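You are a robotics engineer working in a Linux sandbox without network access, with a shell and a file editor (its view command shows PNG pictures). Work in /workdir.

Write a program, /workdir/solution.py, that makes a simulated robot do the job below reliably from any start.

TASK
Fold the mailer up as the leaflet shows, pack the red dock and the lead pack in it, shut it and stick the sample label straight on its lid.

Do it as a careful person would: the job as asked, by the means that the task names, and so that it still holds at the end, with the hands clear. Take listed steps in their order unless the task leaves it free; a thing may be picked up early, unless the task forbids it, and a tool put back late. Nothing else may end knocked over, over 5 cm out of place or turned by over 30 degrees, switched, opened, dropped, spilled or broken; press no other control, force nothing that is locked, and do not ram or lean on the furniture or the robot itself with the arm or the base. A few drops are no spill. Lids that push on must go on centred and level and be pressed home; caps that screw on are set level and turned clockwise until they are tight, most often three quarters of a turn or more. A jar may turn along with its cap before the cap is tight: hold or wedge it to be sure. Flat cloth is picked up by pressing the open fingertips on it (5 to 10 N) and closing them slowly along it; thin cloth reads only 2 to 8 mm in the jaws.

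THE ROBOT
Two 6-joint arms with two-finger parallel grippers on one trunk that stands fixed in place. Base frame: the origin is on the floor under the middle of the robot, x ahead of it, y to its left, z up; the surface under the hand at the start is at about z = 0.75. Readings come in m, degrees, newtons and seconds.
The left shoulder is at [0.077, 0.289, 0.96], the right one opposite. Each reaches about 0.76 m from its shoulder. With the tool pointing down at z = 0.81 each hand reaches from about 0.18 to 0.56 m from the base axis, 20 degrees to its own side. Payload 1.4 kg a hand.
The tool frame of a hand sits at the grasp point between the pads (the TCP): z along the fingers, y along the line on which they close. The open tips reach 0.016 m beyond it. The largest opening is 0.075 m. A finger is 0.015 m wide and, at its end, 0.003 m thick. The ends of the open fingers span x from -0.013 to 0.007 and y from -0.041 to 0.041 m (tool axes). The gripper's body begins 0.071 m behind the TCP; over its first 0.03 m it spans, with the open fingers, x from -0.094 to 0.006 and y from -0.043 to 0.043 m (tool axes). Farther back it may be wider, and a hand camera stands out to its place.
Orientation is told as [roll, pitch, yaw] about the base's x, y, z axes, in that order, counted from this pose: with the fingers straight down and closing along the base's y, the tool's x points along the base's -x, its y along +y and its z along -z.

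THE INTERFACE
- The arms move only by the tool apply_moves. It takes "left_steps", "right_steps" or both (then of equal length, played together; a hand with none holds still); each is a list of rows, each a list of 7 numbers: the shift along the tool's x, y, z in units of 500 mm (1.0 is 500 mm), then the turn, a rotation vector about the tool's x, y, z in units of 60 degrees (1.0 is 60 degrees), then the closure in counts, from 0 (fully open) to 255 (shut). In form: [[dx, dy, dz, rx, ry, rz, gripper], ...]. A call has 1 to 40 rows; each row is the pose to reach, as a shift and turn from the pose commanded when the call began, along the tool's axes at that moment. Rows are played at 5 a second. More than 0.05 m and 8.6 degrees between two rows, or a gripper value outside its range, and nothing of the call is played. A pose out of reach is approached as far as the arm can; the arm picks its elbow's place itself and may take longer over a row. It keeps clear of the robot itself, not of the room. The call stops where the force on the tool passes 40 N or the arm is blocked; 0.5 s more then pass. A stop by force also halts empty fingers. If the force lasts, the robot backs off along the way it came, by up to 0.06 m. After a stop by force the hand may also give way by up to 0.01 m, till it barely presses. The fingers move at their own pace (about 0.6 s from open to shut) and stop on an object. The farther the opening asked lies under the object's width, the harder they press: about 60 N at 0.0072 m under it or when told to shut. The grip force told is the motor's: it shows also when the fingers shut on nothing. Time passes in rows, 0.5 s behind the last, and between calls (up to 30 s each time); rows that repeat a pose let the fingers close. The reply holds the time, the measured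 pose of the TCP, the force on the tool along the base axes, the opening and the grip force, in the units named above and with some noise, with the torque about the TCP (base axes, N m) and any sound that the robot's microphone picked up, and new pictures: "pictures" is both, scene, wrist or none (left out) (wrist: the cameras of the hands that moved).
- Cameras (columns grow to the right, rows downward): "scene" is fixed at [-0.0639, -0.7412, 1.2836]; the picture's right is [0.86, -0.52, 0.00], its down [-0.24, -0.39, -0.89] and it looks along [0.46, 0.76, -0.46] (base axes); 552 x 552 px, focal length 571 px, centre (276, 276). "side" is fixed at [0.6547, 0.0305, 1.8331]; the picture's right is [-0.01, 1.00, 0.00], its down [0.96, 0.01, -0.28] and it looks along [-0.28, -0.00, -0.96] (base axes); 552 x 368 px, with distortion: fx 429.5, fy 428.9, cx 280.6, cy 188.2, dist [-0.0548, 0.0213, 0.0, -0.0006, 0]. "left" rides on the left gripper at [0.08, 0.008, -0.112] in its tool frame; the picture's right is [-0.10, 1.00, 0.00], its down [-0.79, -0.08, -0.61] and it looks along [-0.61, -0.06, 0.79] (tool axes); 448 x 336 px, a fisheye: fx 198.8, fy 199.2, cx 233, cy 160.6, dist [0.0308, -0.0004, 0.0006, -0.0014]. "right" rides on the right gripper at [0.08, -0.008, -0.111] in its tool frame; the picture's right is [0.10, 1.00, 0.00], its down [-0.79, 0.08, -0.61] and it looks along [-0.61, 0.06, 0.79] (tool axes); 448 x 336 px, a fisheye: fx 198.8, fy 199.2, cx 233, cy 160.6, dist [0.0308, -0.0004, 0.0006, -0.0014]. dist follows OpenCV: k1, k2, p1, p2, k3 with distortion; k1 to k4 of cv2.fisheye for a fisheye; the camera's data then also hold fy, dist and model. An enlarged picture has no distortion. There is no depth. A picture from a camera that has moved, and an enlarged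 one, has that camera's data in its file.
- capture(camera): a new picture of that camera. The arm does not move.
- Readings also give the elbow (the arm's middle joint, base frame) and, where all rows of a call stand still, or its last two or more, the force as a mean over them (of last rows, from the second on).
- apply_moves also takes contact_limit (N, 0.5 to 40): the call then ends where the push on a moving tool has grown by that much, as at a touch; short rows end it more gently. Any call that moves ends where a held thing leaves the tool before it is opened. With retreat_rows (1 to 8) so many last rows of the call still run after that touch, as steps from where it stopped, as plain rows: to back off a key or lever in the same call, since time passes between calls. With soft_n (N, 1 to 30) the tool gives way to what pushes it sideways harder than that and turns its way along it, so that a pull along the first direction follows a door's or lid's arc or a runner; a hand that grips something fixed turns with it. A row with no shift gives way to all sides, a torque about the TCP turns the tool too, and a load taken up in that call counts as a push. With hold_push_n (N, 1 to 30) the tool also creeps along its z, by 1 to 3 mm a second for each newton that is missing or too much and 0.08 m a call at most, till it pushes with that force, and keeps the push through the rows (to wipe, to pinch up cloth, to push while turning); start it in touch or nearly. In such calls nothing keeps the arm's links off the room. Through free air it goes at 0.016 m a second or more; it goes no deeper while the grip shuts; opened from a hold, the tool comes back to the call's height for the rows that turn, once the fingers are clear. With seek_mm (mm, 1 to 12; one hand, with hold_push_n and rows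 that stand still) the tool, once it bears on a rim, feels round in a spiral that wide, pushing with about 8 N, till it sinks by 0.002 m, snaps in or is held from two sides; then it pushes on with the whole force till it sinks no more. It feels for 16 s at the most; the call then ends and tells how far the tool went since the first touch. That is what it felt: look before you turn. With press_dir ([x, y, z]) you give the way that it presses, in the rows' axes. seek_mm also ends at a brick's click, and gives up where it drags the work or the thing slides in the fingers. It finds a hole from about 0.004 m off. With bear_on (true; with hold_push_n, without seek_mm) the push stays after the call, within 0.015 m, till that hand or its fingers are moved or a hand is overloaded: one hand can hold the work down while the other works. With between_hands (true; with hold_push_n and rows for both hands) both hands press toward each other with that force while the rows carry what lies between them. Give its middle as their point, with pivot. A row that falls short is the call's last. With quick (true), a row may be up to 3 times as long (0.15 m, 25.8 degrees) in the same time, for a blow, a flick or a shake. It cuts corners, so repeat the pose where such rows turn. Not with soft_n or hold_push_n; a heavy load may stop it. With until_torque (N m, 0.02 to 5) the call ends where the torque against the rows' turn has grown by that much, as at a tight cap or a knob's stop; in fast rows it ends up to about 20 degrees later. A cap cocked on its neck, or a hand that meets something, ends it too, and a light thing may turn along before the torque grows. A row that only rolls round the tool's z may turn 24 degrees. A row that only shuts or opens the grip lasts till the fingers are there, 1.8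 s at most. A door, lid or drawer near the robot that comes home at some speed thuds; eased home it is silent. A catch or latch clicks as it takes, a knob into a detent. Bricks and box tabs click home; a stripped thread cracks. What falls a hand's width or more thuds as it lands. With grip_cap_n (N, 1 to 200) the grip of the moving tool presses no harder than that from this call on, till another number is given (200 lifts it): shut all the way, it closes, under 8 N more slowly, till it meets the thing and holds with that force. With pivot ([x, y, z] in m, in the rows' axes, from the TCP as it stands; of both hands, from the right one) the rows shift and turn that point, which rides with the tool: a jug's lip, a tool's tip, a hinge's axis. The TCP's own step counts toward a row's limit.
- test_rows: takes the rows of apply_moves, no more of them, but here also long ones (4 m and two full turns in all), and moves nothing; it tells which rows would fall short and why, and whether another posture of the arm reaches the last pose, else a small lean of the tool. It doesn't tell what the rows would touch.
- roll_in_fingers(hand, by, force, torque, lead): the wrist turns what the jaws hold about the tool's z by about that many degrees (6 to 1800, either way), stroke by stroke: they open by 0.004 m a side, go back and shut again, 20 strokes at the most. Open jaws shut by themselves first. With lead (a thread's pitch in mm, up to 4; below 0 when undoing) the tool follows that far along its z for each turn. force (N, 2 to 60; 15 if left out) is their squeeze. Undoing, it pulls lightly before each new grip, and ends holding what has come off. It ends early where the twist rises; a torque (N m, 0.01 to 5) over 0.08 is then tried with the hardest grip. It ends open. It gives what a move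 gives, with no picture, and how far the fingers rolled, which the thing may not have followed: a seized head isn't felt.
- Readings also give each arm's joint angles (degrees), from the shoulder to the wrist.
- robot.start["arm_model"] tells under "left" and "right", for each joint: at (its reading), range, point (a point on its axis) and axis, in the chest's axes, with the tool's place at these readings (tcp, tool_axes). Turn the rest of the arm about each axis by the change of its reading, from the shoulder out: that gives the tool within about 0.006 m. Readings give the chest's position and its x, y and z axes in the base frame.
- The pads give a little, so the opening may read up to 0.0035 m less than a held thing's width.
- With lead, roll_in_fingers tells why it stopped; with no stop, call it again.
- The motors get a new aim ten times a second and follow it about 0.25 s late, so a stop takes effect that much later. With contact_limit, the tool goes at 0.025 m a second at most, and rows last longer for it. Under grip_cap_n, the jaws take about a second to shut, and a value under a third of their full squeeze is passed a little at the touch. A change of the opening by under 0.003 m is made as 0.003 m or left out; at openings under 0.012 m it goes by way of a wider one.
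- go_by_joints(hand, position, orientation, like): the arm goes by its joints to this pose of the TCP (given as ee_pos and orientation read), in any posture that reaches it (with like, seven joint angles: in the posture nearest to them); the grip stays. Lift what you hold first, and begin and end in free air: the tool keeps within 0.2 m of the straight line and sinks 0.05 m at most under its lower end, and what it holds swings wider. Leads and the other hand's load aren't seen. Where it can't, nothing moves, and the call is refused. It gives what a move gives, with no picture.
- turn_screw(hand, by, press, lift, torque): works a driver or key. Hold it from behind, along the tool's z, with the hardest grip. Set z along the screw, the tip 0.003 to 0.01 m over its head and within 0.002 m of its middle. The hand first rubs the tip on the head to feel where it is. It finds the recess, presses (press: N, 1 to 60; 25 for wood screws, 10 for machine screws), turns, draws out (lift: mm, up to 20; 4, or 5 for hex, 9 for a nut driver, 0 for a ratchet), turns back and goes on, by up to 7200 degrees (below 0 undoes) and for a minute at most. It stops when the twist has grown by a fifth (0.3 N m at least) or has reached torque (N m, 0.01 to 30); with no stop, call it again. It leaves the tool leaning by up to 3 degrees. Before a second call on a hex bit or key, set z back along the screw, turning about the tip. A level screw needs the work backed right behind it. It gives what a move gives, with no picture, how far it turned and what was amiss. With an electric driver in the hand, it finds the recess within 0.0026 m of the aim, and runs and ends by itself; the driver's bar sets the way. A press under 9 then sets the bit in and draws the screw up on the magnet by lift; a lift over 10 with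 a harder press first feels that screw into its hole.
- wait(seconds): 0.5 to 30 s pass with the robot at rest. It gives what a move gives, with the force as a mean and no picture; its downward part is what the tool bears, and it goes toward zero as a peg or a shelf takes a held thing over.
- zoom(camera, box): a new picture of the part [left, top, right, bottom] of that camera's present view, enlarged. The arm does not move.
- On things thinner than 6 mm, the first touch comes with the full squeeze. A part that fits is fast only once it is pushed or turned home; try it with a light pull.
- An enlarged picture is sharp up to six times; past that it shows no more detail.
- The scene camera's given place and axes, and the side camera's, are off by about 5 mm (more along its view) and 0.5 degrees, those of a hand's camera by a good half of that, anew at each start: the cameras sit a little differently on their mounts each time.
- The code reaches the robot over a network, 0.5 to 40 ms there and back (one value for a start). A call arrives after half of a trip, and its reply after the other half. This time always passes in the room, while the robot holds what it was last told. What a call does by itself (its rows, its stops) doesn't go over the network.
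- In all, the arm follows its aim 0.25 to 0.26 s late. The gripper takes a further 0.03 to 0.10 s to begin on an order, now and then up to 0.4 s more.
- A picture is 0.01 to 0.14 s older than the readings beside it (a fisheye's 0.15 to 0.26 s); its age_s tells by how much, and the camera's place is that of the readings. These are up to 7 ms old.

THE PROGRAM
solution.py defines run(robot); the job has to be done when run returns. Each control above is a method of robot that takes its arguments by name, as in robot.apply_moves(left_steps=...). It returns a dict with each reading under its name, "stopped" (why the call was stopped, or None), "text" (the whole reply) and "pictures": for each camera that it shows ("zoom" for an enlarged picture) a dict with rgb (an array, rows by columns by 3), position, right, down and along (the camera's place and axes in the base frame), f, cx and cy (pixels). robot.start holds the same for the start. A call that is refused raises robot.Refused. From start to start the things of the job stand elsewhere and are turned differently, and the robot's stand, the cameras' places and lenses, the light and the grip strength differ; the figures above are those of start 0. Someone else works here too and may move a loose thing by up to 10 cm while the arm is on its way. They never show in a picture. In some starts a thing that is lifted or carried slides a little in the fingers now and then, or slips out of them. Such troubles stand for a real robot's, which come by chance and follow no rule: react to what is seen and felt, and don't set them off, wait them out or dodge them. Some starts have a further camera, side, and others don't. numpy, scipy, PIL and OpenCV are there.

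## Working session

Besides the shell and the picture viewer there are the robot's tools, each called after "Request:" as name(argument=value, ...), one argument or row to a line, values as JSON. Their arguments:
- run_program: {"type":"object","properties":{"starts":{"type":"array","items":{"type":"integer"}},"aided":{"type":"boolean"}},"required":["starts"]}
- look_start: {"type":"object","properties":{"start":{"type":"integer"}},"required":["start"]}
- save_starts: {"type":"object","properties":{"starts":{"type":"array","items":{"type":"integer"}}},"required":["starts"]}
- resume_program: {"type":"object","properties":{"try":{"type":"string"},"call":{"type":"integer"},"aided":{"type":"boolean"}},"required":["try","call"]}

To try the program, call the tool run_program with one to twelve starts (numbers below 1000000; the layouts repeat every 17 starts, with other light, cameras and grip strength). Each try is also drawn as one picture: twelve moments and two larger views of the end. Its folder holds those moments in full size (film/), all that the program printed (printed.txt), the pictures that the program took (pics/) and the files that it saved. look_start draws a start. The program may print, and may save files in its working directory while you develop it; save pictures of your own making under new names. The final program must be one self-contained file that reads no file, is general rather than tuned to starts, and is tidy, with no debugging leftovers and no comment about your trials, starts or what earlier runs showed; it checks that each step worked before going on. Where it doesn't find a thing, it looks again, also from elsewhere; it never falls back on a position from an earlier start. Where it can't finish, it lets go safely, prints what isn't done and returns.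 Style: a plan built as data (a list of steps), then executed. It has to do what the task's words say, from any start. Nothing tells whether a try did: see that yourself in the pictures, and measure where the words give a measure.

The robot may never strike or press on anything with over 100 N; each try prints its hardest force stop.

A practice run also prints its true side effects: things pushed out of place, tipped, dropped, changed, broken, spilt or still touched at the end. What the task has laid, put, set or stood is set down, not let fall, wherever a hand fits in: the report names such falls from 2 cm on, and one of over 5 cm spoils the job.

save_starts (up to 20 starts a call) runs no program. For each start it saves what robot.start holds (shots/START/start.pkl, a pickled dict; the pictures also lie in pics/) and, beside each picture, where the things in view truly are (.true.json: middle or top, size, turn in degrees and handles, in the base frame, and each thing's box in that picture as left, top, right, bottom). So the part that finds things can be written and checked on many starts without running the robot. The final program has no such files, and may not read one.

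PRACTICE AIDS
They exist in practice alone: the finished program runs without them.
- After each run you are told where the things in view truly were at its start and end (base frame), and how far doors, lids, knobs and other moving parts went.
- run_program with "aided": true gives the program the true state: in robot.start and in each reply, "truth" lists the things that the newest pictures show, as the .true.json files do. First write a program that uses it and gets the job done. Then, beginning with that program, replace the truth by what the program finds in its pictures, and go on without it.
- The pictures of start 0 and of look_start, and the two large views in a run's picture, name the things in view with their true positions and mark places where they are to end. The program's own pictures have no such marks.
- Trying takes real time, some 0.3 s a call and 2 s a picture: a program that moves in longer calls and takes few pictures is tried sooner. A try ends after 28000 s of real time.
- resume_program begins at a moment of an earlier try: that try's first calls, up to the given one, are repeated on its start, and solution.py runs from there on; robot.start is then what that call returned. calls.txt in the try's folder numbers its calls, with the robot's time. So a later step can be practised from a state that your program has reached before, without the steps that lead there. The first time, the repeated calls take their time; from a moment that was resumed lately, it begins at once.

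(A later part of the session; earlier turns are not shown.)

View /workdir/runs/088_start83/film.png

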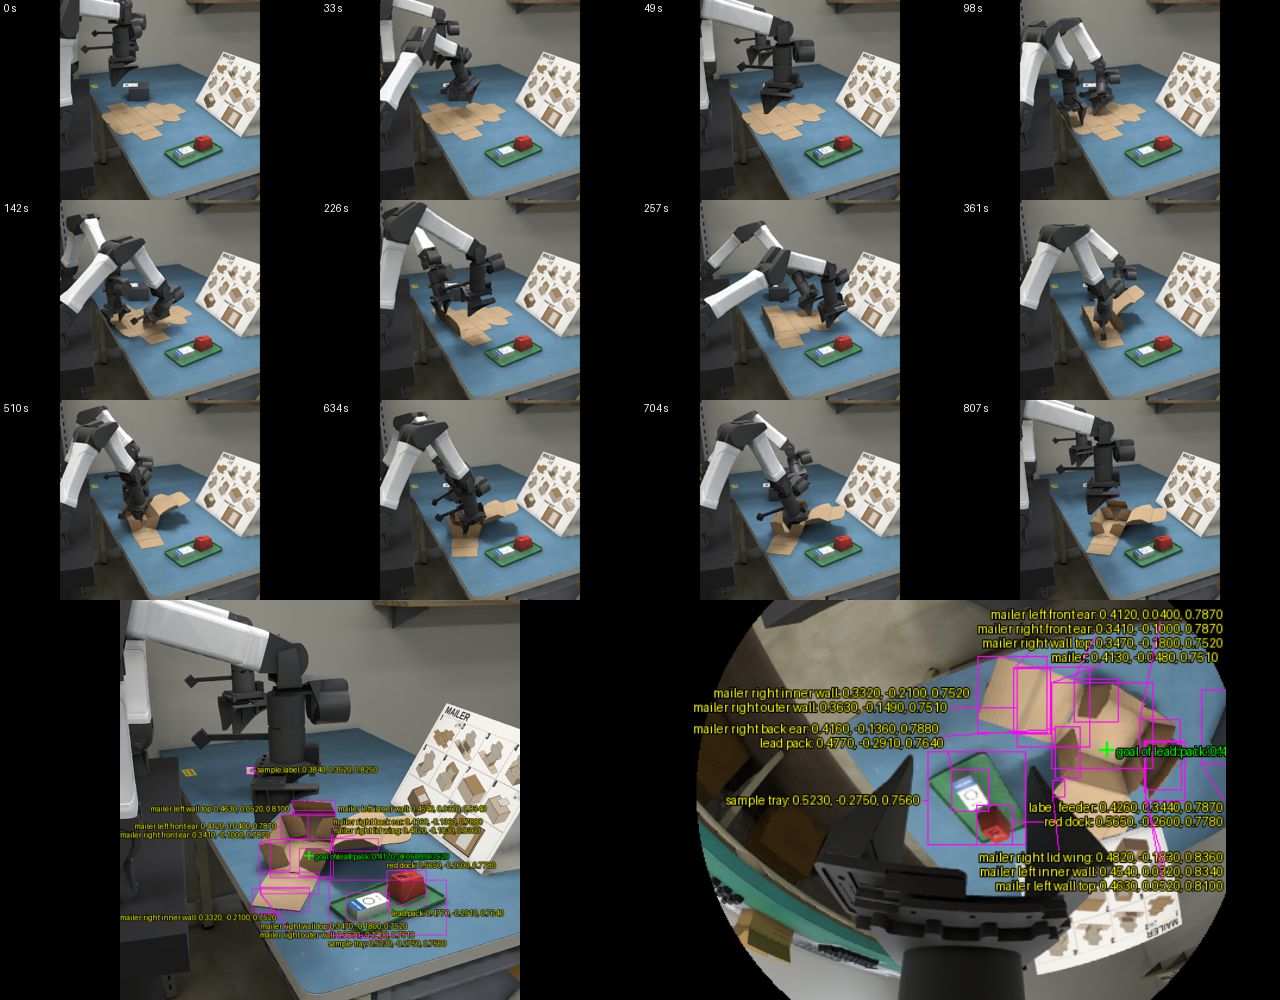

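```bash
cd /workdir && cat src/f_rig.py src/h_stroke.py
```

```text
# ---------------------------------------------------------------- motion
NO_PUSH, FULL_SQUEEZE = np.zeros(3), 200
LEANS = rot(unit(RANDOM.standard_normal((1500, 3))), np.linspace(0, 45, 1500))


class Arm:
    """One arm: its readings, its command, and how its true pose differs from what is read."""

    def __init__(self, hand, reading):
        self.hand, self.s = hand, SIDE[hand]
        self.offset, self.lean, self.mount = np.zeros(6), np.zeros(6), np.eye(4)
        self.opening, self.sent_opening, self.at_work, self.load = OPEN, OPEN, False, None
        self.update(reading)
        self.relax()

    def update(self, reading):
        h = self.hand
        self.told = pose(tool_axes(*reading[h + '_orientation']), reading[h + '_ee_pos']) @ TIP
        self.q = ik(h, self.told)
        self.width = reading[h + '_gripper_width']
        self.force = np.array(reading[h + '_contact_force'], float)

    def relax(self):
        """The command has become the measured pose."""
        self.command, self.aim, self.push, self.queue = self.q.copy(), self.q.copy(), NO_PUSH, np.zeros((0, 7))

    def error(self, q, lean=0.0):
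        return self.offset + SAG * gravity_load(self.hand, q) - BACKLASH * lean

    def true_pose(self, q, lean=0.0):
        return fk(self.hand, q + self.error(q, lean))

    @property
    def pose(self):
        return self.true_pose(self.q, self.lean)

    @property
    def goal(self):
        return self.true_pose(self.aim)

    def solve(self, T):
        """Joint readings at which the hand truly is at T."""
        q = ik(self.hand, T)
        return q - self.error(q)

    def within_reach(self, T, margin=8):
        """T, leaned about the fingertips no more than the arm needs, or None."""
        leaned = pose(LEANS @ T[:3, :3], T[:3, 3])
        fine = joint_margin(self.solve(leaned)) > margin
        return leaned[fine.argmax()] if fine.any() else None

    def bodies(self, T=None, opening=None, push=None):
        """The arm's balls where it truly is and where its command lies."""
        T, opening, push = (self.goal, self.opening, self.push) if T is None else (T, opening, push)
        q = self.solve(T)
        return arm_balls(self.hand, np.stack([ik(self.hand, T), q + give(self.hand, q, push)]), opening)

    def commands(self, q, openings, pushes):
        """The joint command for each step of a way: led by friction and by the push."""
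        leans, last = [], self.aim if self.push.any() or len(self.queue) else self.q
        for step in q:
            self.lean = np.clip(self.lean + (step - last) / np.radians(0.2), -1, 1)
            leans.append(self.lean)
            last = step
        self.aim, self.push, self.opening = q[-1], pushes[-1], openings[-1]
        return np.c_[q + (0.85 * FRICTION + BACKLASH) * np.array(leans) + give(self.hand, q, pushes), openings]

    def queued(self, count=0):
        """The last command sent and those that wait, the last one repeated till so many wait."""
        rows = np.r_[[[*self.command, self.sent_opening]], self.queue]
        return rows[np.minimum(np.arange(max(count + 1, len(rows))), len(rows) - 1)]

    def rows(self, count):
        """Takes so many commands off the queue, as rows."""
        commands, self.queue = self.queued(count)[1:count + 1], self.queue[count:]
        D = TIP @ inv(fk(self.hand, self.command)) @ fk(self.hand, commands[:, :6]) @ inv(TIP)
        self.command, self.sent_opening = commands[-1, :6], commands[-1, 6]
        closure = np.clip(255 * (1 - commands[:, 6] / OPEN), 0, 255)
        return np.c_[D[:, :3, 3] / 0.5, np.degrees(log_rot(D[:, :3, :3])) / 60, closure].tolist()


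def resample(values, counts):
    """Each stretch between two rows of values cut into so many steps."""
    return np.concatenate([np.linspace(a, b, n + 1)[1:] for a, b, n in zip(values, values[1:], counts)])


def steps_for(poses, step, turn):
    distance, angle = gap(poses[:-1], poses[1:])
    return np.ceil(np.maximum(np.maximum(distance / step, angle / turn), 1e-6)).astype(int)


class Rig:
    """Both arms, the cameras and the room."""

    def __init__(self, robot):
        self.robot, self.reply, self.room, self.clicks, self.squeeze = robot, robot.start, Room(), 0, FULL_SQUEEZE
        self.arms = {hand: Arm(hand, robot.start) for hand in SIDE}
        self.left, self.right = self.arms.values()

    def other(self, arm):
        return self.right if arm is self.left else self.left

    def call(self, name, **arguments):
        try:
            reply = getattr(self.robot, name)(**arguments)
        except self.robot.Refused as refusal:
            if name == 'apply_moves':
                self.relax()
            raise Trouble('a call was refused: %s' % refusal) from None
        if 'left_ee_pos' in reply:
            for line in reply['text'].split('\n'):  # DEV
                if line and not line.startswith(('t:', 'left_', 'right_', 'chest', 'left joints', 'right joints', 'stops so')):  # DEV
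                    log('   !', self.robot.n, line[:170])  # DEV
            self.reply = reply
            self.clicks += len(re.findall('heard:.*click', reply['text']))
            for arm in self.arms.values():
                arm.update(reply)
        return reply

    def enqueue(self, arm, commands):
        """Queues joint commands in rows that are short enough, as early as the other arm's queue leaves room for them."""
        other, commands = self.other(arm), np.r_[arm.queued()[-1:], commands]
        commands = resample(commands, steps_for(fk(arm.hand, commands[:, :6]) @ inv(TIP), 0.046, 8.2))
        start, theirs = len(arm.queue), other.queue[len(arm.queue):]
        if len(theirs):
            mine, theirs = arm_balls(arm.hand, commands[:, :6], commands[:, 6]), arm_balls(other.hand, theirs[:, :6], theirs[:, 6])
            apart = np.array([(norm(theirs[:, :, None] - balls) - RADII[:, None] - RADII).min((1, 2)) for balls in mine])
            row, their_row = np.nonzero(apart < np.minimum(0.03, apart[:, -1:] - 0.003))
            start += min(max(their_row - row + 3, default=0), len(theirs))
        arm.queue = np.r_[arm.queued(start)[1:], commands]

    def flush(self):
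        """Plays all that is queued. Card that gives way between the fingers ends a call and drops both commands, but not the move."""
        while count := min(40, max(len(arm.queue) for arm in self.arms.values())):
            queues = {arm: arm.queued() for arm in self.arms.values()}
            reply = self.call('apply_moves', **{arm.hand + '_steps': arm.rows(count) for arm in queues if len(arm.queue)}, grip_cap_n=self.squeeze)
            if gave_way := re.search(r'row (\d+).*left the tool', reply['stopped'] or ''):
                for arm in queues:
                    arm.command, arm.queue = arm.q.copy(), arm.queue[:0]
                for arm, queue in queues.items():
                    self.enqueue(arm, queue[min(int(gave_way[1]), len(queue) - 1):])
            elif reply['stopped'] or 'out of reach' in reply['text']:
                self.relax()
                raise Trouble('a move fell short: %s' % (reply['stopped'] or 'out of reach'))

    def relax(self):
        """Sends each hand to where it is, so that its command is known again."""
        for hand, arm in self.arms.items():
            with contextlib.suppress(Trouble):
                self.call('go_by_joints', hand=hand, position=list(self.reply[hand + '_ee_pos']), orientation=list(self.reply[hand + '_orientation']))
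            arm.relax()

    def wait(self, seconds):
        self.flush()
        self.call('wait', seconds=seconds)

    def move(self, arm, poses, opening=None, push=NO_PUSH, step=0.028, turn=5.0):
        """Queues straight lines through the poses, leaning a little at the end of its reach."""
        poses = np.r_[[arm.goal], np.reshape(poses, (-1, 4, 4))]
        for k in np.nonzero(joint_margin(arm.solve(poses)) < 1.5)[0]:
            if k and (leaned := arm.within_reach(poses[k], 2.5)) is not None and gap(leaned, poses[k])[1] < 8:
                poses[k] = leaned
        extras = np.zeros((len(poses), 7))
        extras[0], extras[1:, 0], extras[1:, 1:] = [arm.opening, *wrench(arm.push)], arm.opening if opening is None else opening, wrench(push)
        change, swing = np.diff(extras, axis=0), np.degrees(abs(np.diff(arm.solve(poses), axis=0))).max(1)
        counts = np.ceil(np.max([steps_for(poses, step, turn), norm(change[:, 1:4] / [2.5, 2.5, 5.5]), abs(change[:, 0]) / 0.014, swing / 6], 0)).astype(int)
        q = arm.solve(np.concatenate([blend(A, B, np.arange(1, n + 1) / n) for A, B, n in zip(poses, poses[1:], counts)]))
        if joint_margin(q).min() < 1:
            raise Trouble('the %s hand cannot reach %s' % (arm.hand, np.round(poses[-1, :3, 3], 2)))
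        extras = resample(extras, counts)
        self.enqueue(arm, arm.commands(q, extras[:, 0], extras[:, 1:]))

    def travel(self, arm, T, opening=None, touching=()):
        """Queues a curve through free air to T that keeps the arm clear, and a load no lower than at its ends."""
        opening = arm.opening if opening is None else opening
        first, last, others = arm.aim, arm.solve(T), Sweep(self.other(arm).bodies())
        if joint_margin(last) < 1:
            raise Trouble('the %s hand cannot reach %s' % (arm.hand, np.round(T[:3, 3], 2)))
        scale = np.radians([12, 12, 15, 15, 15, 20])

        def curve(X, t):
            t = t[:, None]
            return first + (last - first) * t + 3 * t * (1 - t) * scale * ((1 - t) * X[:, None, :6] + t * X[:, None, 6:])

        def opening_at(t):
            return arm.opening + (opening - arm.opening) * np.clip(3 * t - 1, 0, 1)

        def tightness(X):
            t = (1 - np.cos(np.linspace(0, np.pi, 22))) / 2
            q = curve(X, t)
            balls = arm_balls(arm.hand, q + arm.error((first + last) / 2), opening_at(t))
            balls = balls.reshape(-1, *balls.shape[2:])
            tight = np.maximum(self.room.crowding(balls, touching=touching), others.crowding(balls)).reshape(len(X), -1)
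            tips = balls[:, 0].reshape(len(X), -1, 3)
            away = np.minimum(norm(tips - tips[:, :1]), norm(tips - tips[:, -1:]))
            loose = self.room.crowding(balls - np.clip(0.3 * away, 0, 0.02).reshape(-1, 1, 1) * EZ, touching=touching).reshape(len(X), -1)
            sunk = bool(arm.load) * (tips[:, [0, -1], 2].min(1, keepdims=True) - tips[..., 2]) / 0.018
            return np.max([tight, 0.6 * np.minimum(loose, 1.5), strain(q), sunk], 0)

        def cost(X):
            tight = tightness(X)
            return (tight ** 2).max(1) + (tight ** 2).mean(1) + 0.01 * (X ** 2).sum(1)
        x = np.zeros(12)
        straight = tightness(x[None])[0]
        if straight.max() > max(0.3, straight[0], straight[-1]) + 0.05:
            x = search(cost, 12, count=24, rounds=6)[1]
            if tightness(x[None]).max() > max(0.92, straight[0] + 0.1):
                raise Trouble('no way for the %s hand to %s' % (arm.hand, np.round(T[:3, 3], 2)))
        t = np.linspace(0, 1, 41)
        distance, angle = gap(*(lambda P: (P[:-1], P[1:]))(fk(arm.hand, curve(x[None], t)[0])))
        length = np.r_[0, np.cumsum(np.maximum(distance / 0.038, angle / 7.0) + 1e-6)]
        n = int(np.ceil(length[-1])) + 1
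        even = np.arange(1, n + 1) / n
        t = np.interp(length[-1] * (even - 0.1 * np.sin(2 * np.pi * even) / np.pi), length, t)
        self.enqueue(arm, arm.commands(curve(x[None], t)[0], opening_at(t), np.zeros((n, 3))))

    def free_pose(self, arm, T, others=None):
        """The pose nearest to T in which the arm has room, or None."""
        T = arm.within_reach(T)
        if T is None:
            return None
        others = others or Sweep(self.other(arm).bodies())

        def poses(X):
            return shift(0.02 * X[..., :3]) @ T @ pose(rv(0.2 * X[..., 3:]), np.zeros(3))

        def tightness(X):
            q = ik(arm.hand, poses(X))
            balls = arm_balls(arm.hand, q, OPEN)
            return np.max([strain(q - arm.offset), self.room.crowding(balls), others.crowding(balls)], 0)
        if tightness(np.zeros((1, 6))) < 0.4:
            return T
        x = search(lambda X: 30 * tightness(X) ** 2 + (X ** 2).sum(1), 6, count=30, rounds=5)[1]
        return poses(x) if tightness(x[None]) < 0.6 else None

    def rise(self, arm, height=0.05):
        """Draws the hand back along its fingers and upward."""
        T = arm.goal
        T = shift(height * unit(EZ - T[:3, 2])) @ T
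        leaned = arm.within_reach(T, 3)
        self.move(arm, T if leaned is None else leaned, step=0.015)

    def clear_way(self, arm, bodies):
        """Sends the arm toward its home if it stands where the other one is to go."""
        sweep = Sweep(bodies)
        if sweep.crowding(arm.bodies()).max() > 0:
            T = self.free_pose(arm, home_pose(arm), sweep)
            self.travel(arm, home_pose(arm) if T is None else T)

    def grip(self, arm, opening, squeeze=FULL_SQUEEZE):
        """The squeeze holds till the next grip."""
        self.flush()
        self.squeeze = squeeze
        self.move(arm, [arm.goal] * 3, opening, arm.push)
        self.flush()

    def calm(self, arm):
        """Queues a rest that is long enough for a sharp picture."""
        self.move(arm, [arm.goal] * 3)

    def settle(self, arm, tolerance=0.0012, tries=3):
        """Nudges each joint until the hand is where it was sent."""
        self.flush()
        for _ in range(tries):
            if gap(arm.pose, arm.goal)[0] < tolerance:
                break
            miss = arm.aim + BACKLASH * arm.lean - arm.q
            onward = miss * arm.lean > 0
            back = ~onward & (np.abs(miss) > np.radians([0.3, 0.15, 0.17, 0.3, 0.4, 0.6]))
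            arm.lean = np.where(back, np.sign(miss), arm.lean)
            lead = arm.command + miss * (onward | back) + back * (1.5 * FRICTION + 2 * BACKLASH) * arm.lean
            self.enqueue(arm, [[*lead, arm.opening]])
            self.flush()

    def hand_view(self, arm, box=None):
        """A picture from a hand at rest, placed by the arm's true pose."""
        self.flush()
        if box is None:
            view = View(self.call('capture', camera=arm.hand)['pictures'][arm.hand])
        else:
            view = View(self.call('zoom', camera=arm.hand, box=list(box))['pictures']['zoom'])
        view.T = arm.pose @ arm.mount @ inv(arm.told) @ view.told
        return view


# ---------------------------------------------------------------- strokes
PAD, TIPS = mm(5.5, 0, 0), mm(5.5, 2.5, 0)       # half the size of a pad's end and of the shut fingertips


def key(point, axes, opening=SHUT, push=NO_PUSH, folds=None, finger=0, half=TIPS, toward=-EZ, against=None, share=0.0,
        back=0.0, moved=np.eye(4), step=0.008, ways=(), feel=(), squeeze=None):
    """One moment of a stroke: the hand, turned like axes, has its fingertips at point.

    finger (1 or -1) means the inner end of one finger instead. Of a patch of that half size, the corner is meant that
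    leads toward; against is a panel's slab that the fingers must stay behind. share blends the stroke's first and
    last free turn, back draws the hand back along its fingers, and moved then carries the whole pose along.
    step is how far a row goes on the way there; ways are the directions in which the work holds the hand back,
    and feel those in which a touch tells where the work truly is."""
    return dict(point=np.array(point, float), axes=axes, opening=opening, push=wrench(push), folds=folds or {},
                finger=finger, half=half, toward=toward, against=against, share=share, back=back, moved=moved, step=step, squeeze=squeeze,
                ways=np.reshape(ways, (-1, 3)), feel=np.reshape(feel, (-1, 3)))


def overlap(k, R, p):
    """How far the fingers reach through the panel that they push."""
    balls = np.concatenate([(FINGER + [0, k['opening'] / 2, 0, 0]) * [1, s, 1, 1] for s in (1, -1) if s * k['finger'] >= 0])
    centres = apply(pose(R, p), balls[:, :3])
    beside = np.maximum((centres @ k['against'][:8, :3].T + k['against'][:8, 3]).max(-1) - 0.003, 0)
    return np.maximum(((centres - k['point']) @ k['toward'] + balls[:, 3] - 0.001 - 3 * beside).max(-1), 0)


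class Stroke:
    """A hand's way, told in the frame of the work, with some freedom in how the hand is turned.

    It comes through free air, meets the work, works and leaves: four lists of keys.
    freedom holds rotation vectors (degrees) for its beginning and its end; slide holds shifts of the whole way.
    A kind of stroke that has been tried again and again gives way to other kinds."""

    def __init__(self, arm, frame, parts, freedom, touching, slide=(), reach=0.03):
        self.arm, self.frame, self.keys, self.touching, self.reach = arm, frame, sum(parts, []), touching, reach
        self.meets, self.works, self.leaves, _ = np.cumsum([len(part) for part in parts])
        self.freedom = [np.radians(np.reshape(f, (-1, 3))) for f in freedom]
        self.slide = np.reshape(slide, (-1, 3))
        self.size = sum(map(len, self.freedom)) + len(self.slide)
        self.x, self.price, self.kind = np.zeros(self.size), np.full(self.size, 0.03), None
        self.openings = np.array([k['opening'] for k in self.keys])

    @property
    def pushes(self):
        return np.array([k['push'] for k in self.keys]) @ np.kron(np.eye(2), self.frame[:3, :3].T)

    def poses(self, X=None):
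        if X is None:
            return self.poses(self.x[None])[:, 0]
        first, change, slide = np.split(2 * np.tanh(X / 2), np.cumsum([len(f) for f in self.freedom]), 1)
        first, poses = rv(first @ self.freedom[0]), []
        for k in self.keys:
            R = (rv(k['share'] * change @ self.freedom[1]) @ first if k['share'] else first) @ k['axes']
            corner = k['finger'] * k['opening'] / 2 * EY + k['half'] * np.tanh(8 * k['toward'] @ R)
            p = k['point'] + slide @ self.slide - turned(R, corner)
            if k['against'] is not None:
                p = p - overlap(k, R, p)[:, None] * k['toward']
            poses.append(self.frame @ k['moved'] @ pose(R, p - k['back'] * R[..., 2]))
        return np.array(poses)

    def play(self, rig, first, last=None):
        part = slice(first, last)
        if self.keys[part]:
            steps = np.array([k['step'] for k in self.keys[part]])
            rig.move(self.arm, self.poses()[part], self.openings[part], self.pushes[part], steps, 5.0)

    def come(self, rig):
        rig.travel(self.arm, self.poses()[0], self.openings[0])
        self.arm.at_work = True
        self.play(rig, 1, self.meets)

    def sight(self, rig):
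        """Corrects the way by what the hand's own camera sees of the mailer."""
        rig.calm(self.arm)
        self.frame = inv(hand_error(rig, self.arm)) @ self.frame
        self.play(rig, self.meets - 1, self.meets)
        rig.settle(self.arm, 0.0025, 2)

    def meet(self, rig):
        arm = self.arm
        for n in range(self.meets, self.works):
            self.play(rig, n, n + 1)
            feel = self.keys[n]['feel'] @ self.frame[:3, :3].T
            for _ in range(3 * len(feel)):
                rig.flush()
                short = np.clip(feel @ (arm.pose - arm.goal)[:3, 3], -0.005, 0.005)
                self.frame = shift(short @ feel) @ self.frame
                log('    feel', (short * 1e3).round(1))  # DEV
                if short.min() > -0.001 or len(feel) > 1:
                    break
                self.play(rig, n, n + 1)

    def begin(self, rig):
        if self.tight > 0.9:
            why(self, rig.room)  # DEV
            raise NoRoom('there is no room for the %s hand' % self.arm.hand)
        self.come(rig)
        self.sight(rig)
        self.meet(rig)

    def work(self, rig):
        """Plays key by key, pushing on harder where the hand is held back. False if the hand lost its way."""
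        arm, poses, extra = self.arm, self.poses(), np.zeros(3)
        for n in range(self.works, self.leaves):
            k = self.keys[n]
            ways = k['ways'] @ self.frame[:3, :3].T
            extra, rig.squeeze = ways @ extra @ ways, k['squeeze'] or rig.squeeze
            for _ in range(3 if n == self.leaves - 1 else 1):
                rig.move(arm, poses[n], k['opening'], self.pushes[n] + wrench(extra), k['step'], 5.0)
                rig.flush()
                miss = (arm.goal - arm.pose)[:3, 3]
                log('    ', n, '@%d' % rig.robot.n, (miss @ self.frame[:3, :3] * 1e3).round(), (ways @ extra).round(1), ang(rig, *k['folds']), [round(a) for a in k['folds'].values() if np.ndim(a) == 0], ang(rig, *WATCH), 'w', round(arm.width * 1e3), round(k['opening'] * 1e3))  # DEV
                snap(rig)  # DEV
                if norm(miss) > 0.025:
                    return False
                leads = give(arm.hand, arm.aim, ways)
                extra = np.clip(ways @ extra + 0.8 * np.linalg.solve(leads * STIFFNESS @ leads.T, ways @ miss), -5, 5) @ ways
                if norm(ways @ miss) < 0.003:
                    break
        return True

    def leave(self, rig):
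        if self.arm.at_work:
            self.play(rig, self.leaves)
        self.arm.at_work = False

    def bodies(self):
        return self.arm.bodies(self.poses(), self.openings, self.pushes)

    def tightness(self, X, room, others=None, weight=1.0, moves=None):
        """How tight the way is at each key: 0 with room to spare, 1 at a touch or a joint's stop."""
        arm, tight = self.arm, []
        for n, (k, T, push) in enumerate(zip(self.keys, self.poses(X), self.pushes)):
            q = ik(arm.hand, T if moves is None else moves @ T)
            balls, led = arm_balls(arm.hand, q, k['opening']), q - arm.offset + give(arm.hand, q, push)
            touching = self.touching if self.meets <= n < len(self.keys) - 1 else ()
            leading = arm_balls(arm.hand, led, k['opening'])
            parts = [room.crowding(balls, k['folds'], touching, self.reach, moves), strain(q - arm.offset), strain(led), near_trunk(leading)]
            if k['against'] is None:
                parts.append(1 - T[:, :3, 2] @ (self.frame @ k['moved'])[:3, :3] @ k['toward'] / 0.15)
            if others is not None:
                parts += [weight * others.crowding(balls), weight * others.crowding(leading)]
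            tight.append(np.max(parts, 0))
        return np.array(tight)

    def choose(self, room, others=None, weight=1.0, spread=1.0):
        """Picks the free turns that leave the most room; others is the other arm's sweep."""
        def cost(X):
            tight = self.tightness(X, room, others, weight) ** 2
            return tight.max(0) + 0.3 * tight.mean(0) + X ** 2 @ self.price
        self.cost, self.x = search(cost, self.size, self.x, count=40, rounds=5, spread=spread)
        self.cost += np.clip(0.25 * (room.tried[self.kind] - 1), 0, 0.5) + 0.01 * room.tried[self.kind]
        self.tight = self.tightness(self.x[None], room, others).max()
        return self


def best_of(strokes, room, others=None):
    return min((s.choose(room, others) for s in strokes), key=lambda s: s.cost)


def plan_pair(room, strokes, holds):
    """The best stroke of one hand together with a hold of the other."""
    pairs, strokes = [], sorted((s.choose(room) for s in strokes), key=lambda s: s.cost)
    for attempt in range(4):
        for stroke in map(copy.copy, strokes):
            if pairs and stroke.cost > pairs[0][0] - 0.05:
                break
            hold = holds(stroke)
            if attempt % 2:
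                stroke.choose(room, Sweep(hold.choose(room).bodies()), 0.2)
            for weight in (0.3, 1.0):
                hold.choose(room, Sweep(stroke.bodies()), weight, 0.8)
                stroke.choose(room, Sweep(hold.bodies()), weight, 0.7)
                if hold.tight < 0.3:
                    break
            hold.tight = hold.tightness(hold.x[None], room, Sweep(stroke.bodies())).max()
            pairs = sorted(pairs + [(stroke.cost + hold.cost, stroke, hold)], key=lambda pair: pair[0])
        _, stroke, hold = pairs[0]
        if not 0.5 + 0.1 * attempt < max(stroke.tight, hold.tight) < 2.5 - 0.5 * attempt:
            break
    log('   plan', stroke.arm.hand, attempt, round(stroke.tight, 2), stroke.x.round(1), round(hold.tight, 2), hold.x.round(1))  # DEV
    return stroke, hold
```

```bash
cd /workdir && ls runs/088_start83 | head; sed -n 340,346p runs/088_start83/calls.txt | cut -c1-250; grep -n -i "stop" runs/088_start83/calls.txt | cut -c1-200; sed -n '/^def rolling/,$p' src/i_fold.py; sed -n 1,90p src/i_fold.py
```

```text
calls.txt
film
film.png
pics
printed.txt
solution.py
340 601.7 s capture
341 601.7 s capture
342 615.5 s apply_moves
343 615.5 s capture
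344 616.3 s apply_moves
345 619.6 s apply_moves
346 621.2 s apply_moves
def rolling(arm, room, side):
    """One finger gets under the kinked side flap and lifts it. The other one then keeps the outer wall up while the jaws roll the flap in.

    They squeeze the inner wall against the ears, where the slot is, and the palm presses the tab home."""
    s, inner = SIDE[side], 'inner ' + side
    outer, rolled, inward = room.folds['outer ' + side], room.folds['top ' + side] + room.folds[inner], -s * EY
    home = dict.fromkeys(side_folds(side, 90, 180), 90.0)

    def axes(outward, backward):
        return rot(-s * EX, outward) @ rot(-EY, backward) @ DOWN

    def lifting(a, b, outward, opening, push, lift):
        folds = side_folds(side, a, max(b, rolled + 8))
        return key(axes=axes(outward, 23), opening=opening / 1000, finger=-s, half=PAD, folds=folds, push=push * inward + lift * EZ,
                   ways=[inward, EZ], share=1 - a / 90, **on_face(room, inner, mm(0, s * (INNER_Y + 44), 0), folds))

    def backing(a, b, height, outward, backward, opening, push, lift):
        folds, x = side_folds(side, a, b), np.interp(backward, [23, 38], [0, 18])
        return key(axes=axes(outward, backward), opening=opening / 1000, finger=s, half=PAD, folds=folds, push=push * inward + lift * EZ,
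                   ways=[inward, EZ][int(a > 86):], **on_face(room, 'outer ' + side, mm(x, s * (TOP_Y - 64 + height), 0), folds))

    def astride(y, z, opening, out=0.0, down=0.0, **more):
        push = np.r_[-out * inward - down * EZ, np.cross(axes(0, 38) @ PALM, -down * EZ)]
        return key(mm(18, s * y, z), axes(0, 38), opening, push, home, -s, NO_PUSH, **more)
    if outer > 30 and rolled > 60:
        behind = dict(backing(outer - 8, rolled, 48, 44, 23, 58, 0, 0), folds={})
        parts = [[dict(behind, back=0.06)], [dict(behind, back=0.01)],
                 [backing(a, rolled, 50, 44, 23, 58, push, 0) for a, push in ((56, 0.5), (72, 1.5), (90, 2.5)) if a > outer - 8]]
    else:
        edge = apply(panel_pose(room, inner), mm(0, s * 213, 0))
        low = dict(axes=axes(30, 23), point=edge - min(edge[2], 0.019) * EZ, share=1)
        before, down = dict(low, point=low['point'] - 0.012 * inward), (-1.5 if edge[2] < 0.018 else 0.0) * EZ
        parts = [[key(back=0.06, **before), key(back=0.012, step=0.012, **before)],
                 [key(push=down, step=0.005, **before), key(push=down + inward, **dict(low, point=low['point'] + 0.018 * inward))],
                 [lifting(*row) for row in LIFTING if row[0] > outer]]
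    parts[2] += [backing(90, *row) for row in ROLLING]
    parts[2] += [astride(77, z, 0.002, out, down, step=0.002, squeeze=8) for z, out, down in [(15, 0, 0), (10, 0, 6), (9, 0, 16), (9, 0, 26)]]
    parts.append([astride(*row, step=0.012) for row in [(72, 14, 0.013), (66, 22, 0.026), (66, 90, 0.026)]])
    return Stroke(arm, room.M, parts, ((), [15 * EY, 3 * EX, 10 * EZ]), ('bench', 'front ear ' + side, 'back ear ' + side, *home), (), 0.11)


def gripping_front(rig, force=14):
    """The other hand takes the front wall from above and bears down on it during a stroke."""
    def hold(stroke):
        room, arm, holds, states = rig.room, rig.other(stroke.arm), [], [k['folds'] for k in stroke.keys]
        for camera in (EY, -EY):
            def at(folds=None, **more):
                return key(**from_above(room, 'front', mm(-94, arm.s * 36, 0.8), camera, -0.5 * arm.s * EY, folds), **more)
            parts = ([at(opening=0.024, back=back) for back in (0.04, 0.0)], [at()] * 4 + [at(push=-force * EZ)],
                     [at(folds, push=-force * EZ) for folds in states[stroke.works:stroke.leaves][::-4]],
                     [at(states[-1])] + [at(states[-1], opening=0.024, back=back, step=0.01) for back in (0.0, 0.0, 0.04)])
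            holds.append(Stroke(arm, room.M, parts, ([12 * panel_pose(room, 'front')[:3, 2]], ()), ('front',), [mm(0, 6, 0)], 0.04))
        return best_of(holds, room, Sweep(stroke.bodies()))
    return hold


def roll_side(rig, side):
    """The palm presses again and again till the tab clicks. While no side holds them, the other hand stands the back and the front wall up for it."""
    room, clicks = rig.room, rig.clicks
    if side in rolled_in(room.folds) and room.tried['roll in the %s wall' % side] > 1:
        return room.clicked.add(side)

    def press_again(stroke):
        stroke.play(rig, stroke.leaves - 4, stroke.leaves)
        rig.wait(2)
        log('    again any', ang(rig, *room.worked), ang(rig, *WATCH))  # DEV

    def press_home(stroke, hold):
        room.folds.update(room.worked)
        for end in 2 * sorted(('back', 'front'), key=room.folds.get):
            if rig.clicks == clicks and room.clicked:
                press_again(stroke)
            elif rig.clicks == clicks:
                hold.leave(rig)
                prop = best_of(righting(hold.arm, room, end), room, Sweep(stroke.arm.bodies()))
                prop.begin(rig)
                stroke.play(rig, stroke.leaves - 3, stroke.leaves - 2)
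                prop.work(rig)
                press_again(stroke)
                prop.leave(rig)
    try:
        perform(rig, [rolling(rig.arms[side], room, side)], gripping_front(rig) if room.clicked else holding(rig, (-5, 38), (12, 10), 16), 1, press_home)
    finally:
        rig.squeeze = FULL_SQUEEZE
        if rig.clicks > clicks:
            room.clicked.add(side)
            room.folds.update({'front ear ' + side: 90.0, 'back ear ' + side: 90.0, 'front': 89.0, 'back': 89.0})
        elif 'outer ' + side in room.worked:
            room.folds.update(zip(room.worked, (50, 30, 72)))
# ---------------------------------------------------------------- folding
HOLD_N, SCOOP_GAP = 20.0, 0.05
ANY_WAY = np.diag([25.0, 25.0, 55.0])


def panel_pose(room, panel, folds=None):
    return panel_poses(np.eye(4), {**room.folds, **(folds or {})})[panel]


def sprung(folds, kept=0.5):
    """The folds once the hand has let go."""
    return {name: np.sign(a) * np.clip(abs(a) - 22, 0, kept * abs(a)) for name, a in folds.items()}


def at_ease(arm, frame, point, lean=0.45):
    """Axes, in that frame, of a hand that points down and away from its shoulder."""
    outward = unit((apply(frame, point) - CHAIN[arm.hand][0][0]) * [1, 1, 0]) @ frame[:3, :3]
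    return pointing(lean * outward - EZ, -outward)


def bearing(stroke, arm, point, axes, force, freedom, slide=()):
    """One hand's shut fingertips press down on a point during the other one's stroke."""
    states, tips = [k['folds'] for k in stroke.keys], dict(point=point, axes=axes)
    parts = ([key(back=0.07, **tips), key(back=0.008, step=0.014, **dict(tips, point=point + 0.1 * point[2] * EZ))],
             [key(push=-1.5 * EZ, step=0.002, **tips), key(push=-force * EZ, **tips)],
             [key(push=-force * EZ, folds=folds, **tips) for folds in states[stroke.works:stroke.leaves][::-2][:3]],
             [key(push=-1.5 * EZ, folds=states[-1], **tips), key(back=0.07, step=0.015, folds=states[-1], **dict(tips, point=point + 0.3 * point[2] * EZ))])
    return Stroke(arm, stroke.frame, parts, (freedom, ()), ('bench', *(name for name in NAMES if point[2] > 0.03 and arm.hand in name)), slide)


def holding(rig, centre=(0, 0), play=(12, 20), force=HOLD_N):
    """The other hand presses the flat card on the bench during a stroke; centre's y counts toward that hand."""
    def hold(stroke):
        arm = rig.other(stroke.arm)
        point = mm(centre[0], arm.s * centre[1], 1.6)
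        return bearing(stroke, arm, point, at_ease(arm, rig.room.M, point), force, ANY_WAY, [mm(play[0], 0, 0), mm(0, play[1], 0)])
    return hold


def perform(rig, strokes, holds, dwell=0, finish=None):
    """One hand holds the mailer down while the other plays the best of the strokes."""
    stroke, hold = plan_pair(rig.room, strokes, holds)
    arm, tight = stroke.arm, max(stroke.tight, hold.tight)
    if make_room(rig, strokes, tight):
        return
    if tight > 0.9:
        why(stroke, rig.room, Sweep(hold.bodies())), why(hold, rig.room, Sweep(stroke.bodies()))  # DEV
        raise NoRoom('there is no room for both hands')
    rig.room.worked, rig.room.carried = stroke.keys[-1]['folds'], 0
    rig.room.tried[stroke.kind] += stroke.kind is not None
    rig.clear_way(arm, hold.bodies())
    hold.come(rig)
    hold.meet(rig)
    try:
        stroke.begin(rig)
        if not stroke.work(rig):
            raise Trouble('the %s hand lost its way' % arm.hand)
        if dwell:
            rig.wait(dwell)
        if finish:
            finish(stroke, hold)
        stroke.leave(rig)
        rig.flush()
    except Trouble:
        if hold.arm.at_work and gap(hold.arm.pose, hold.poses()[hold.works - 1])[0] < 0.03:
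            hold.play(rig, hold.works - 1, hold.works)
            rig.flush()
        draw_back(rig, arm)
        raise
    rig.room.folds.update(rig.room.worked)
    hold.leave(rig)


def draw_back(rig, arm):
    rig.move(arm, arm.goal, None if arm.load else min(arm.width + 0.016, OPEN))
    rig.rise(arm, 0.065)
    arm.at_work = False
    rig.flush()


def play_alone(rig, stroke, dwell=0):
    log('   plan', stroke.arm.hand, round(stroke.tight, 2), stroke.x.round(1))  # DEV
    rig.clear_way(rig.other(stroke.arm), stroke.bodies())
    stroke.begin(rig)
    worked = {name: a for name, a in stroke.keys[-1]['folds'].items() if name != 'floor'}
    rig.room.worked = {**rig.room.worked, **worked}
    stroke.work(rig)
    if dwell:
        rig.wait(dwell)
    stroke.leave(rig)
```

```bash
cd /workdir && sed -n 325,400p runs/088_start83/calls.txt | awk '{printf "%s:%s:%s ", $1,$2,substr($4,1,3)}'; echo; ls runs/088_start83/pics/*.png | sed 's/.*\///' | tail -60 | tr '\n' ' '; cat mont.py
```

```text
325:585.4:app 326:587.7:app 327:589.0:app 328:595.4:app 329:595.5:cap 330:595.5:cap 331:595.6:zoo 332:598.7:app 333:598.7:cap 334:598.7:cap 335:598.8:cap 336:598.8:cap 337:601.6:app 338:601.6:cap 339:601.6:cap 340:601.7:cap 341:601.7:cap 342:615.5:app 343:615.5:cap 344:616.3:app 345:619.6:app 346:621.2:app 347:622.5:app 348:623.8:app 349:625.1:app 350:626.3:app 351:627.4:app 352:629.0:app 353:630.2:app 354:631.3:app 355:632.0:app 356:632.9:app 357:633.6:go_ 358:634.3:go_ 359:636.4:app 360:637.3:app 361:641.8:app 362:641.8:cap 363:641.8:cap 364:641.9:zoo 365:648.7:app 366:648.7:cap 367:649.5:app 368:651.9:app 369:652.8:app 370:653.7:app 371:655.2:app 372:656.4:app 373:657.6:app 374:658.7:app 375:660.3:app 376:661.1:app 377:663.0:app 378:665.1:app 379:668.3:app 380:668.4:cap 381:668.4:cap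 382:668.5:zoo 383:675.2:app 384:675.2:cap 385:676.0:app 386:676.7:app 387:677.4:app 388:679.8:app 389:680.7:app 390:681.6:app 391:682.8:app 392:683.9:app 393:685.0:app 394:686.1:app 395:687.4:app 396:688.1:app 397:690.0:app 398:692.2:app 399:695.6:app 400:695.6:cap 
299_right.png 312_left.png 313_right.png 314_zoom.png 316_left.png 328_left.png 329_right.png 330_zoom.png 332_left.png 343_left.png 344_right.png 345_zoom.png 347_left.png 351_left.png 352_right.png 353_zoom.png 355_left.png 360_left.png 361_right.png 362_zoom.png 364_left.png 369_left.png 370_right.png 371_zoom.png 373_left.png 374_right.png 375_scene.png 376_side.png 378_left.png 379_right.png 380_scene.png 381_side.png 383_left.png 403_left.png 404_right.png 405_zoom.png 407_left.png 422_left.png 423_right.png 424_zoom.png 426_left.png 442_left.png 443_right.png 444_zoom.png 446_left.png 463_left.png 464_right.png 465_zoom.png 467_left.png 482_left.png 483_right.png 484_zoom.png 486_left.png 500_left.png 501_right.png 502_zoom.png 505_left.png 519_left.png 520_right.png 521_zoom.png import sys
from PIL import Image, ImageDraw
def mont(files,out,cols,scale=1.0,label=True):
    ims=[Image.open(f).convert('RGB') for f in files]
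    ims=[i.resize((int(i.width*scale),int(i.height*scale)),Image.LANCZOS) for i in ims]
    w=max(i.width for i in ims);h=max(i.height for i in ims)
    rows=(len(ims)+cols-1)//cols
    M=Image.new('RGB',(w*cols,h*rows))
    d=ImageDraw.Draw(M)
    for k,i in enumerate(ims):
        M.paste(i,((k%cols)*w,(k//cols)*h))
        if label: d.text(((k%cols)*w+3,(k//cols)*h+3),files[k].replace('runs/','').replace('pics/','')[-34:],fill=(255,255,0))
    M.save(out)
if __name__=='__main__':
    mont(sys.argv[4:],sys.argv[1],int(sys.argv[2]),float(sys.argv[3]))
```

```bash
cd /workdir && rm -f v/a.png; P=runs/088_start83/pics; python3 mont.py v/a.png 3 0.8 $P/371_zoom.png $P/378_left.png $P/379_right.png $P/383_left.png $P/405_zoom.png $P/404_right.png $P/424_zoom.png $P/426_left.png $P/423_right.png
```

```text
(no output)
```

View /workdir/v/a.png

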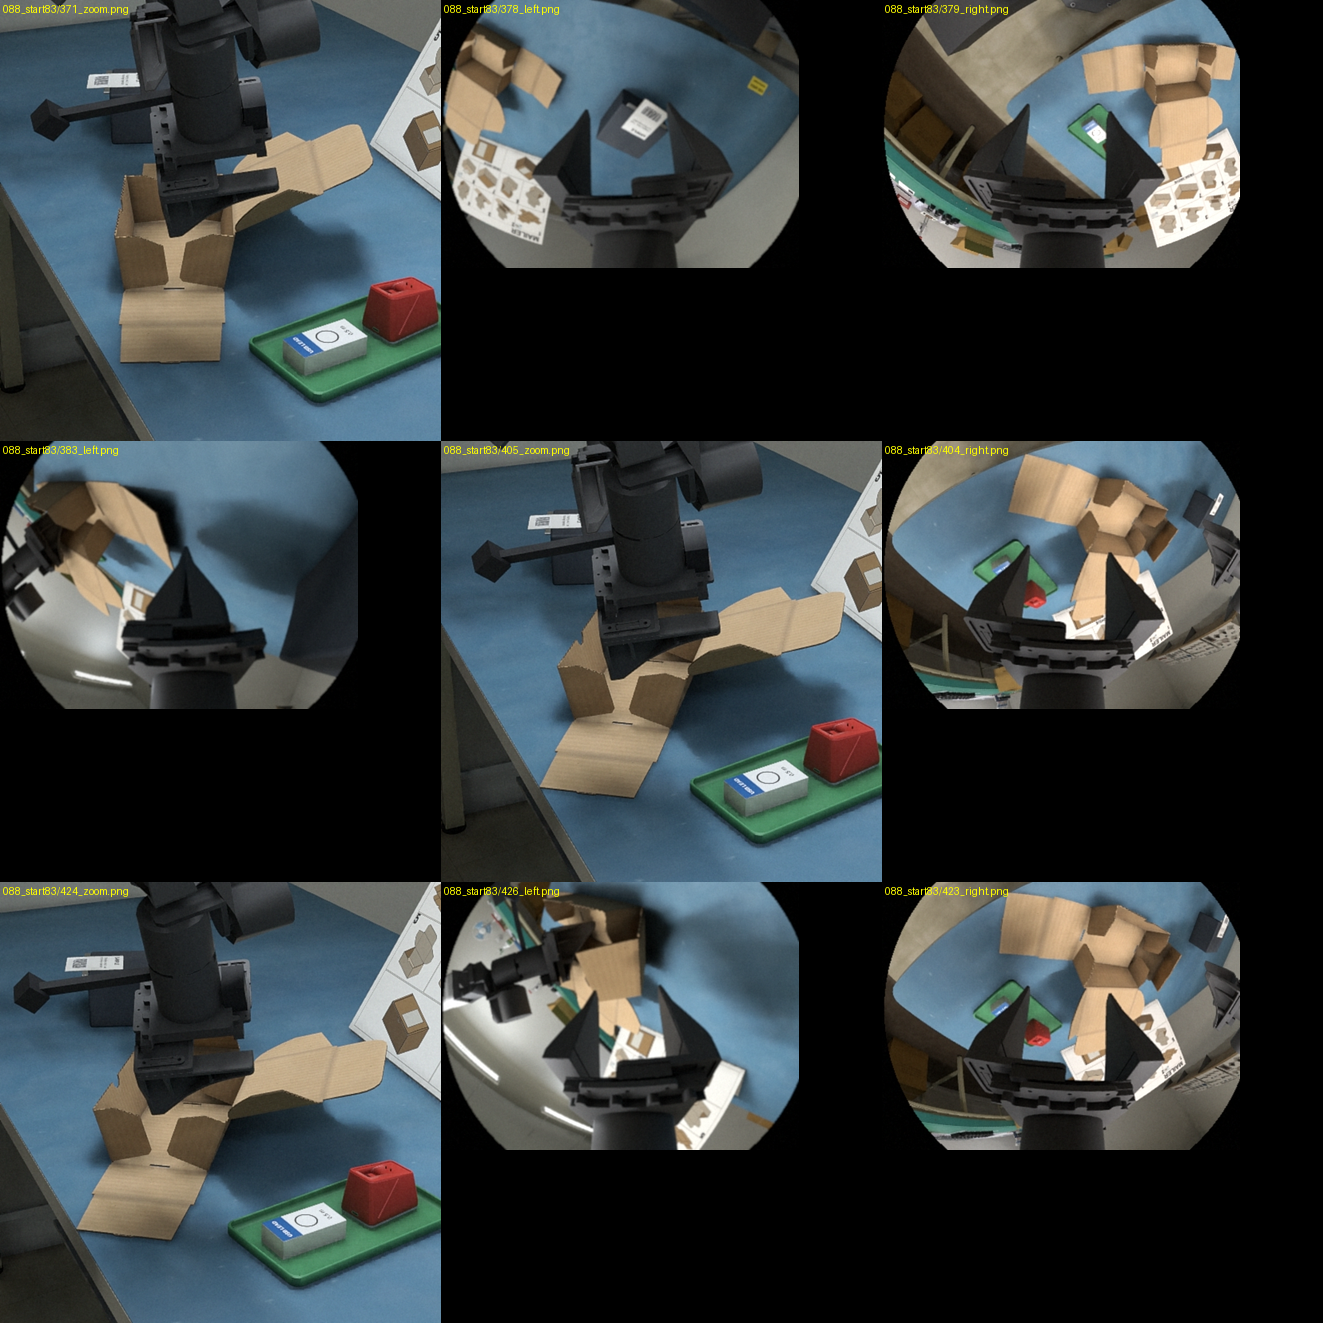

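```bash
cd /workdir && cat src/j_lid.py; ls runs/088_start75/pics/*.png | sed 's/.*\///' | tail -24 | tr '\n' ' '
```

```text
# ---------------------------------------------------------------- the lid
def bend_tuck(rig, peak=138):
    """The tuck's own spring keeps the box down. Afterwards the lid is left steep enough for shutting."""
    room = rig.room
    moments = [({'tuck': a, 'lid': min(room.folds['lid'], -0.52 * a)}, np.interp(a, [0, 25, 140], [0, 1.2, 2.4]), -EZ)
               for a in np.linspace(room.folds['tuck'], peak, 7)[1:]]
    ending = [{'tuck': 116, 'lid': -52}, {'tuck': 98, 'lid': -34}, {'tuck': 82, 'lid': -17}, {'tuck': 80, 'lid': -34}]
    perform_alone(rig, [stroke for arm in rig.arms.values() for stroke in
                        pinching(arm, room, 'tuck', mm(247, arm.s * 46, 0.8), -arm.s * EY, moments, -15 * arm.s, ending)], dwell=12)


def bend_wing(rig, side, peak=86):
    room, s, wing = rig.room, SIDE[side], 'wing ' + side
    first = max(room.folds[wing], 18)
    moments = [({wing: a}, 0, panel_pose(room, 'lid')[:3, 2]) for a in np.linspace(first, peak, 4)[1:]]
    strokes = pinching(rig.arms[side], room, wing, mm(170, s * 106, 0.8), -s * EY, moments, -15 * s, None, {wing: first}, 0.056)
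    perform(rig, strokes, holding(rig, (0, 20), (10, 15), 16), dwell=3)


def crease_wing(rig, side, peak=165):
    """One fingertip pushes the wing over while the other finger passes behind the lid and backs it."""
    room, s, arm, wing, strokes = rig.room, SIDE[side], rig.arms[side], 'wing ' + side, []
    rest, lid = room.folds[wing], panel_pose(room, 'lid')
    corner = apply(lid, mm(170, s * (WING_Y + 1), 0))
    for camera in (EX, -EX):
        axes = lid[:3, :3] @ rot(s * EX, 20) @ pointing(rot(EZ, -15 * s) @ (-s * EY), camera)
        finger = np.sign(axes[:, 1] @ lid[:3, 2])

        def at(angle, r, slack, push=0.0, fold=None, **more):
            face = on_face(room, wing, mm(170, s * (WING_Y + r), 0), {wing: angle})
            span = finger * axes[:, 1] @ (face['point'] - corner)
            return key(axes=axes, opening=span + slack / 1000, push=-s * push * EY, folds={wing: fold or angle}, finger=finger, half=PAD, **face, **more)
        work = [at(a, r, slack, push, ways=EY) for a, r, slack, push in
                [(58, 42, 24, 1), (78, 41, 20, 1.8), (98, 40, 14, 2.4), (118, 38, 4, 2.6), (142, 37, 0, 2), (peak, 36, 0, 0.5)] if a > rest + 5]
        parts = ([at(min(rest - 12, 68), 42, 30, fold=rest, back=back) for back in (0.06, 0.015)], [], work,
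                 [at(125, 37, 4), at(75, 38, 16, fold=92), at(72, 38, 16, fold=92, back=0.04, step=0.014)])
        strokes.append(Stroke(arm, room.M, parts, ([12 * axes[:, 1]], ()), (wing, 'lid'), reach=0.07))
    perform(rig, strokes, holding(rig, (15, 10), (8, 15)), dwell=4)


def across_lid(camera, lean):
    """Axes of a hand that closes from front to back, and which of its fingers is the rear one."""
    axes = pointing(rot(-EY, lean) @ -EZ, camera)
    return axes, np.sign(axes[0, 1])


def steadying(rig):
    """The other hand's fingers lie across the side wall on its side during a stroke."""
    def hold(stroke):
        arm = rig.other(stroke.arm)
        return best_of([bearing(stroke, arm, mm(-30, arm.s * 70, 64), pointing([0.3, -0.85 * arm.s, -0.5], camera), 13, np.diag([7, 12, 12]))
                        for camera in (EX, -EX)], rig.room)
    return hold


def standing(arm, room, peak=36):
    """The hand comes under the lid from the side and pushes it over."""
    return pressing(arm, room, 'lid', lambda _: mm(190, arm.s * 40, 0), peak, 2.0,
                    lambda angle: pointing([0.15, -0.85 * arm.s, np.interp(angle, [-60, 10], [-0.4, -0.8])], -EX), freedom=0.3, beside=['wing ' + arm.hand])


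def stand_lid(rig):
    perform(rig, [standing(arm, rig.room) for arm in rig.arms.values()], steadying(rig), dwell=4)


SHUT_LID = dict.fromkeys(('lid', 'tuck', 'wing left', 'wing right'), 90.0)
# Shutting the lid: its angle, the tuck's, and how far the hand leans toward the robot.
SHUTTING = [(-8, 116, 0), (8, 116, 2), (24, 117, 9), (38, 119, 17), (50, 120, 23), (59, 118, 26)]


def shutting(arm, room, camera):
    """The open jaws ride on the lid's front corner: one fingertip keeps the tuck in, the other finger brings the lid down."""
    lid, tuck = room.folds['lid'], room.folds['tuck']

    def astride(a, t, lean, opening=None, **more):
        folds, (axes, rear) = {'lid': a, 'tuck': t}, across_lid(camera, lean)
        face, across = on_face(room, 'tuck', mm(TUCK_X + 36, arm.s * 20, 0), folds), rear * axes[:, 1]
        T = panel_pose(room, 'lid', folds)
        to_corner = apply(T, mm(TUCK_X, 0, 0)) - face['point']
        span = to_corner @ across if a < lean else to_corner @ T[:3, 2] / (across @ T[:3, 2])
        return key(axes=axes, opening=opening or min(span, OPEN), finger=-rear, half=PAD, **{'folds': folds, **face, **more})

    def on_lid(a, x, lean, opening, push, **more):
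        folds, (axes, rear) = {'lid': a, 'tuck': np.interp(a, [65, 90], [108, 90])}, across_lid(camera, lean)
        T = panel_pose(room, 'lid', folds)
        return key(apply(T, mm(x, arm.s * 20, 0)), axes, opening, -push * EZ, folds, rear, NO_PUSH, **more)
    first = np.interp(lid, *np.array(SHUTTING).T[::2])
    work = [astride(lid, 116, first, 0.055, ways=[EX, EZ])]
    work += [astride(a, t, lean, ways=[EX, EZ]) for a, t, lean in [(lid + 3, 116, first)] + SHUTTING if a > lid + 2]
    work += [on_lid(64, 175, 18, 0.058, 1, step=0.003), on_lid(72, 178, 14, OPEN, 1.5, step=0.004), on_lid(82, 182, 14, OPEN, 2)]
    work += [on_lid(90, 186, 14, OPEN, push, step=0.004) for push in (5, 12)]
    parts = ([astride(lid, tuck - 12, first, 0.055, back=back, folds={}) for back in (0.04, 0.008)], [], work,
             [on_lid(90, 186, 14, OPEN, 0), dict(on_lid(90, 186, 14, OPEN, 0, back=0.12, step=0.016), folds={'lid': 45, 'tuck': 88})])
    stroke = Stroke(arm, room.M, parts, ([-12 * arm.s * EX], ()), ('lid', 'tuck', 'front'), [mm(0, 8, 0)], 0.06)
    stroke.x[0] = 1.6
    return stroke


def shut_lid(rig):
    perform_alone(rig, [shutting(arm, rig.room, camera) for arm in rig.arms.values() for camera in (EY, -EY)], dwell=12)
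555_zoom.png 557_left.png 558_zoom.png 560_left.png 561_right.png 562_zoom.png 564_right.png 574_left.png 575_right.png 576_zoom.png 579_left.png 596_left.png 597_right.png 598_zoom.png 600_left.png 613_left.png 614_right.png 615_zoom.png 617_left.png 631_left.png 632_right.png 633_zoom.png 635_left.png 636_zoom.png 
```

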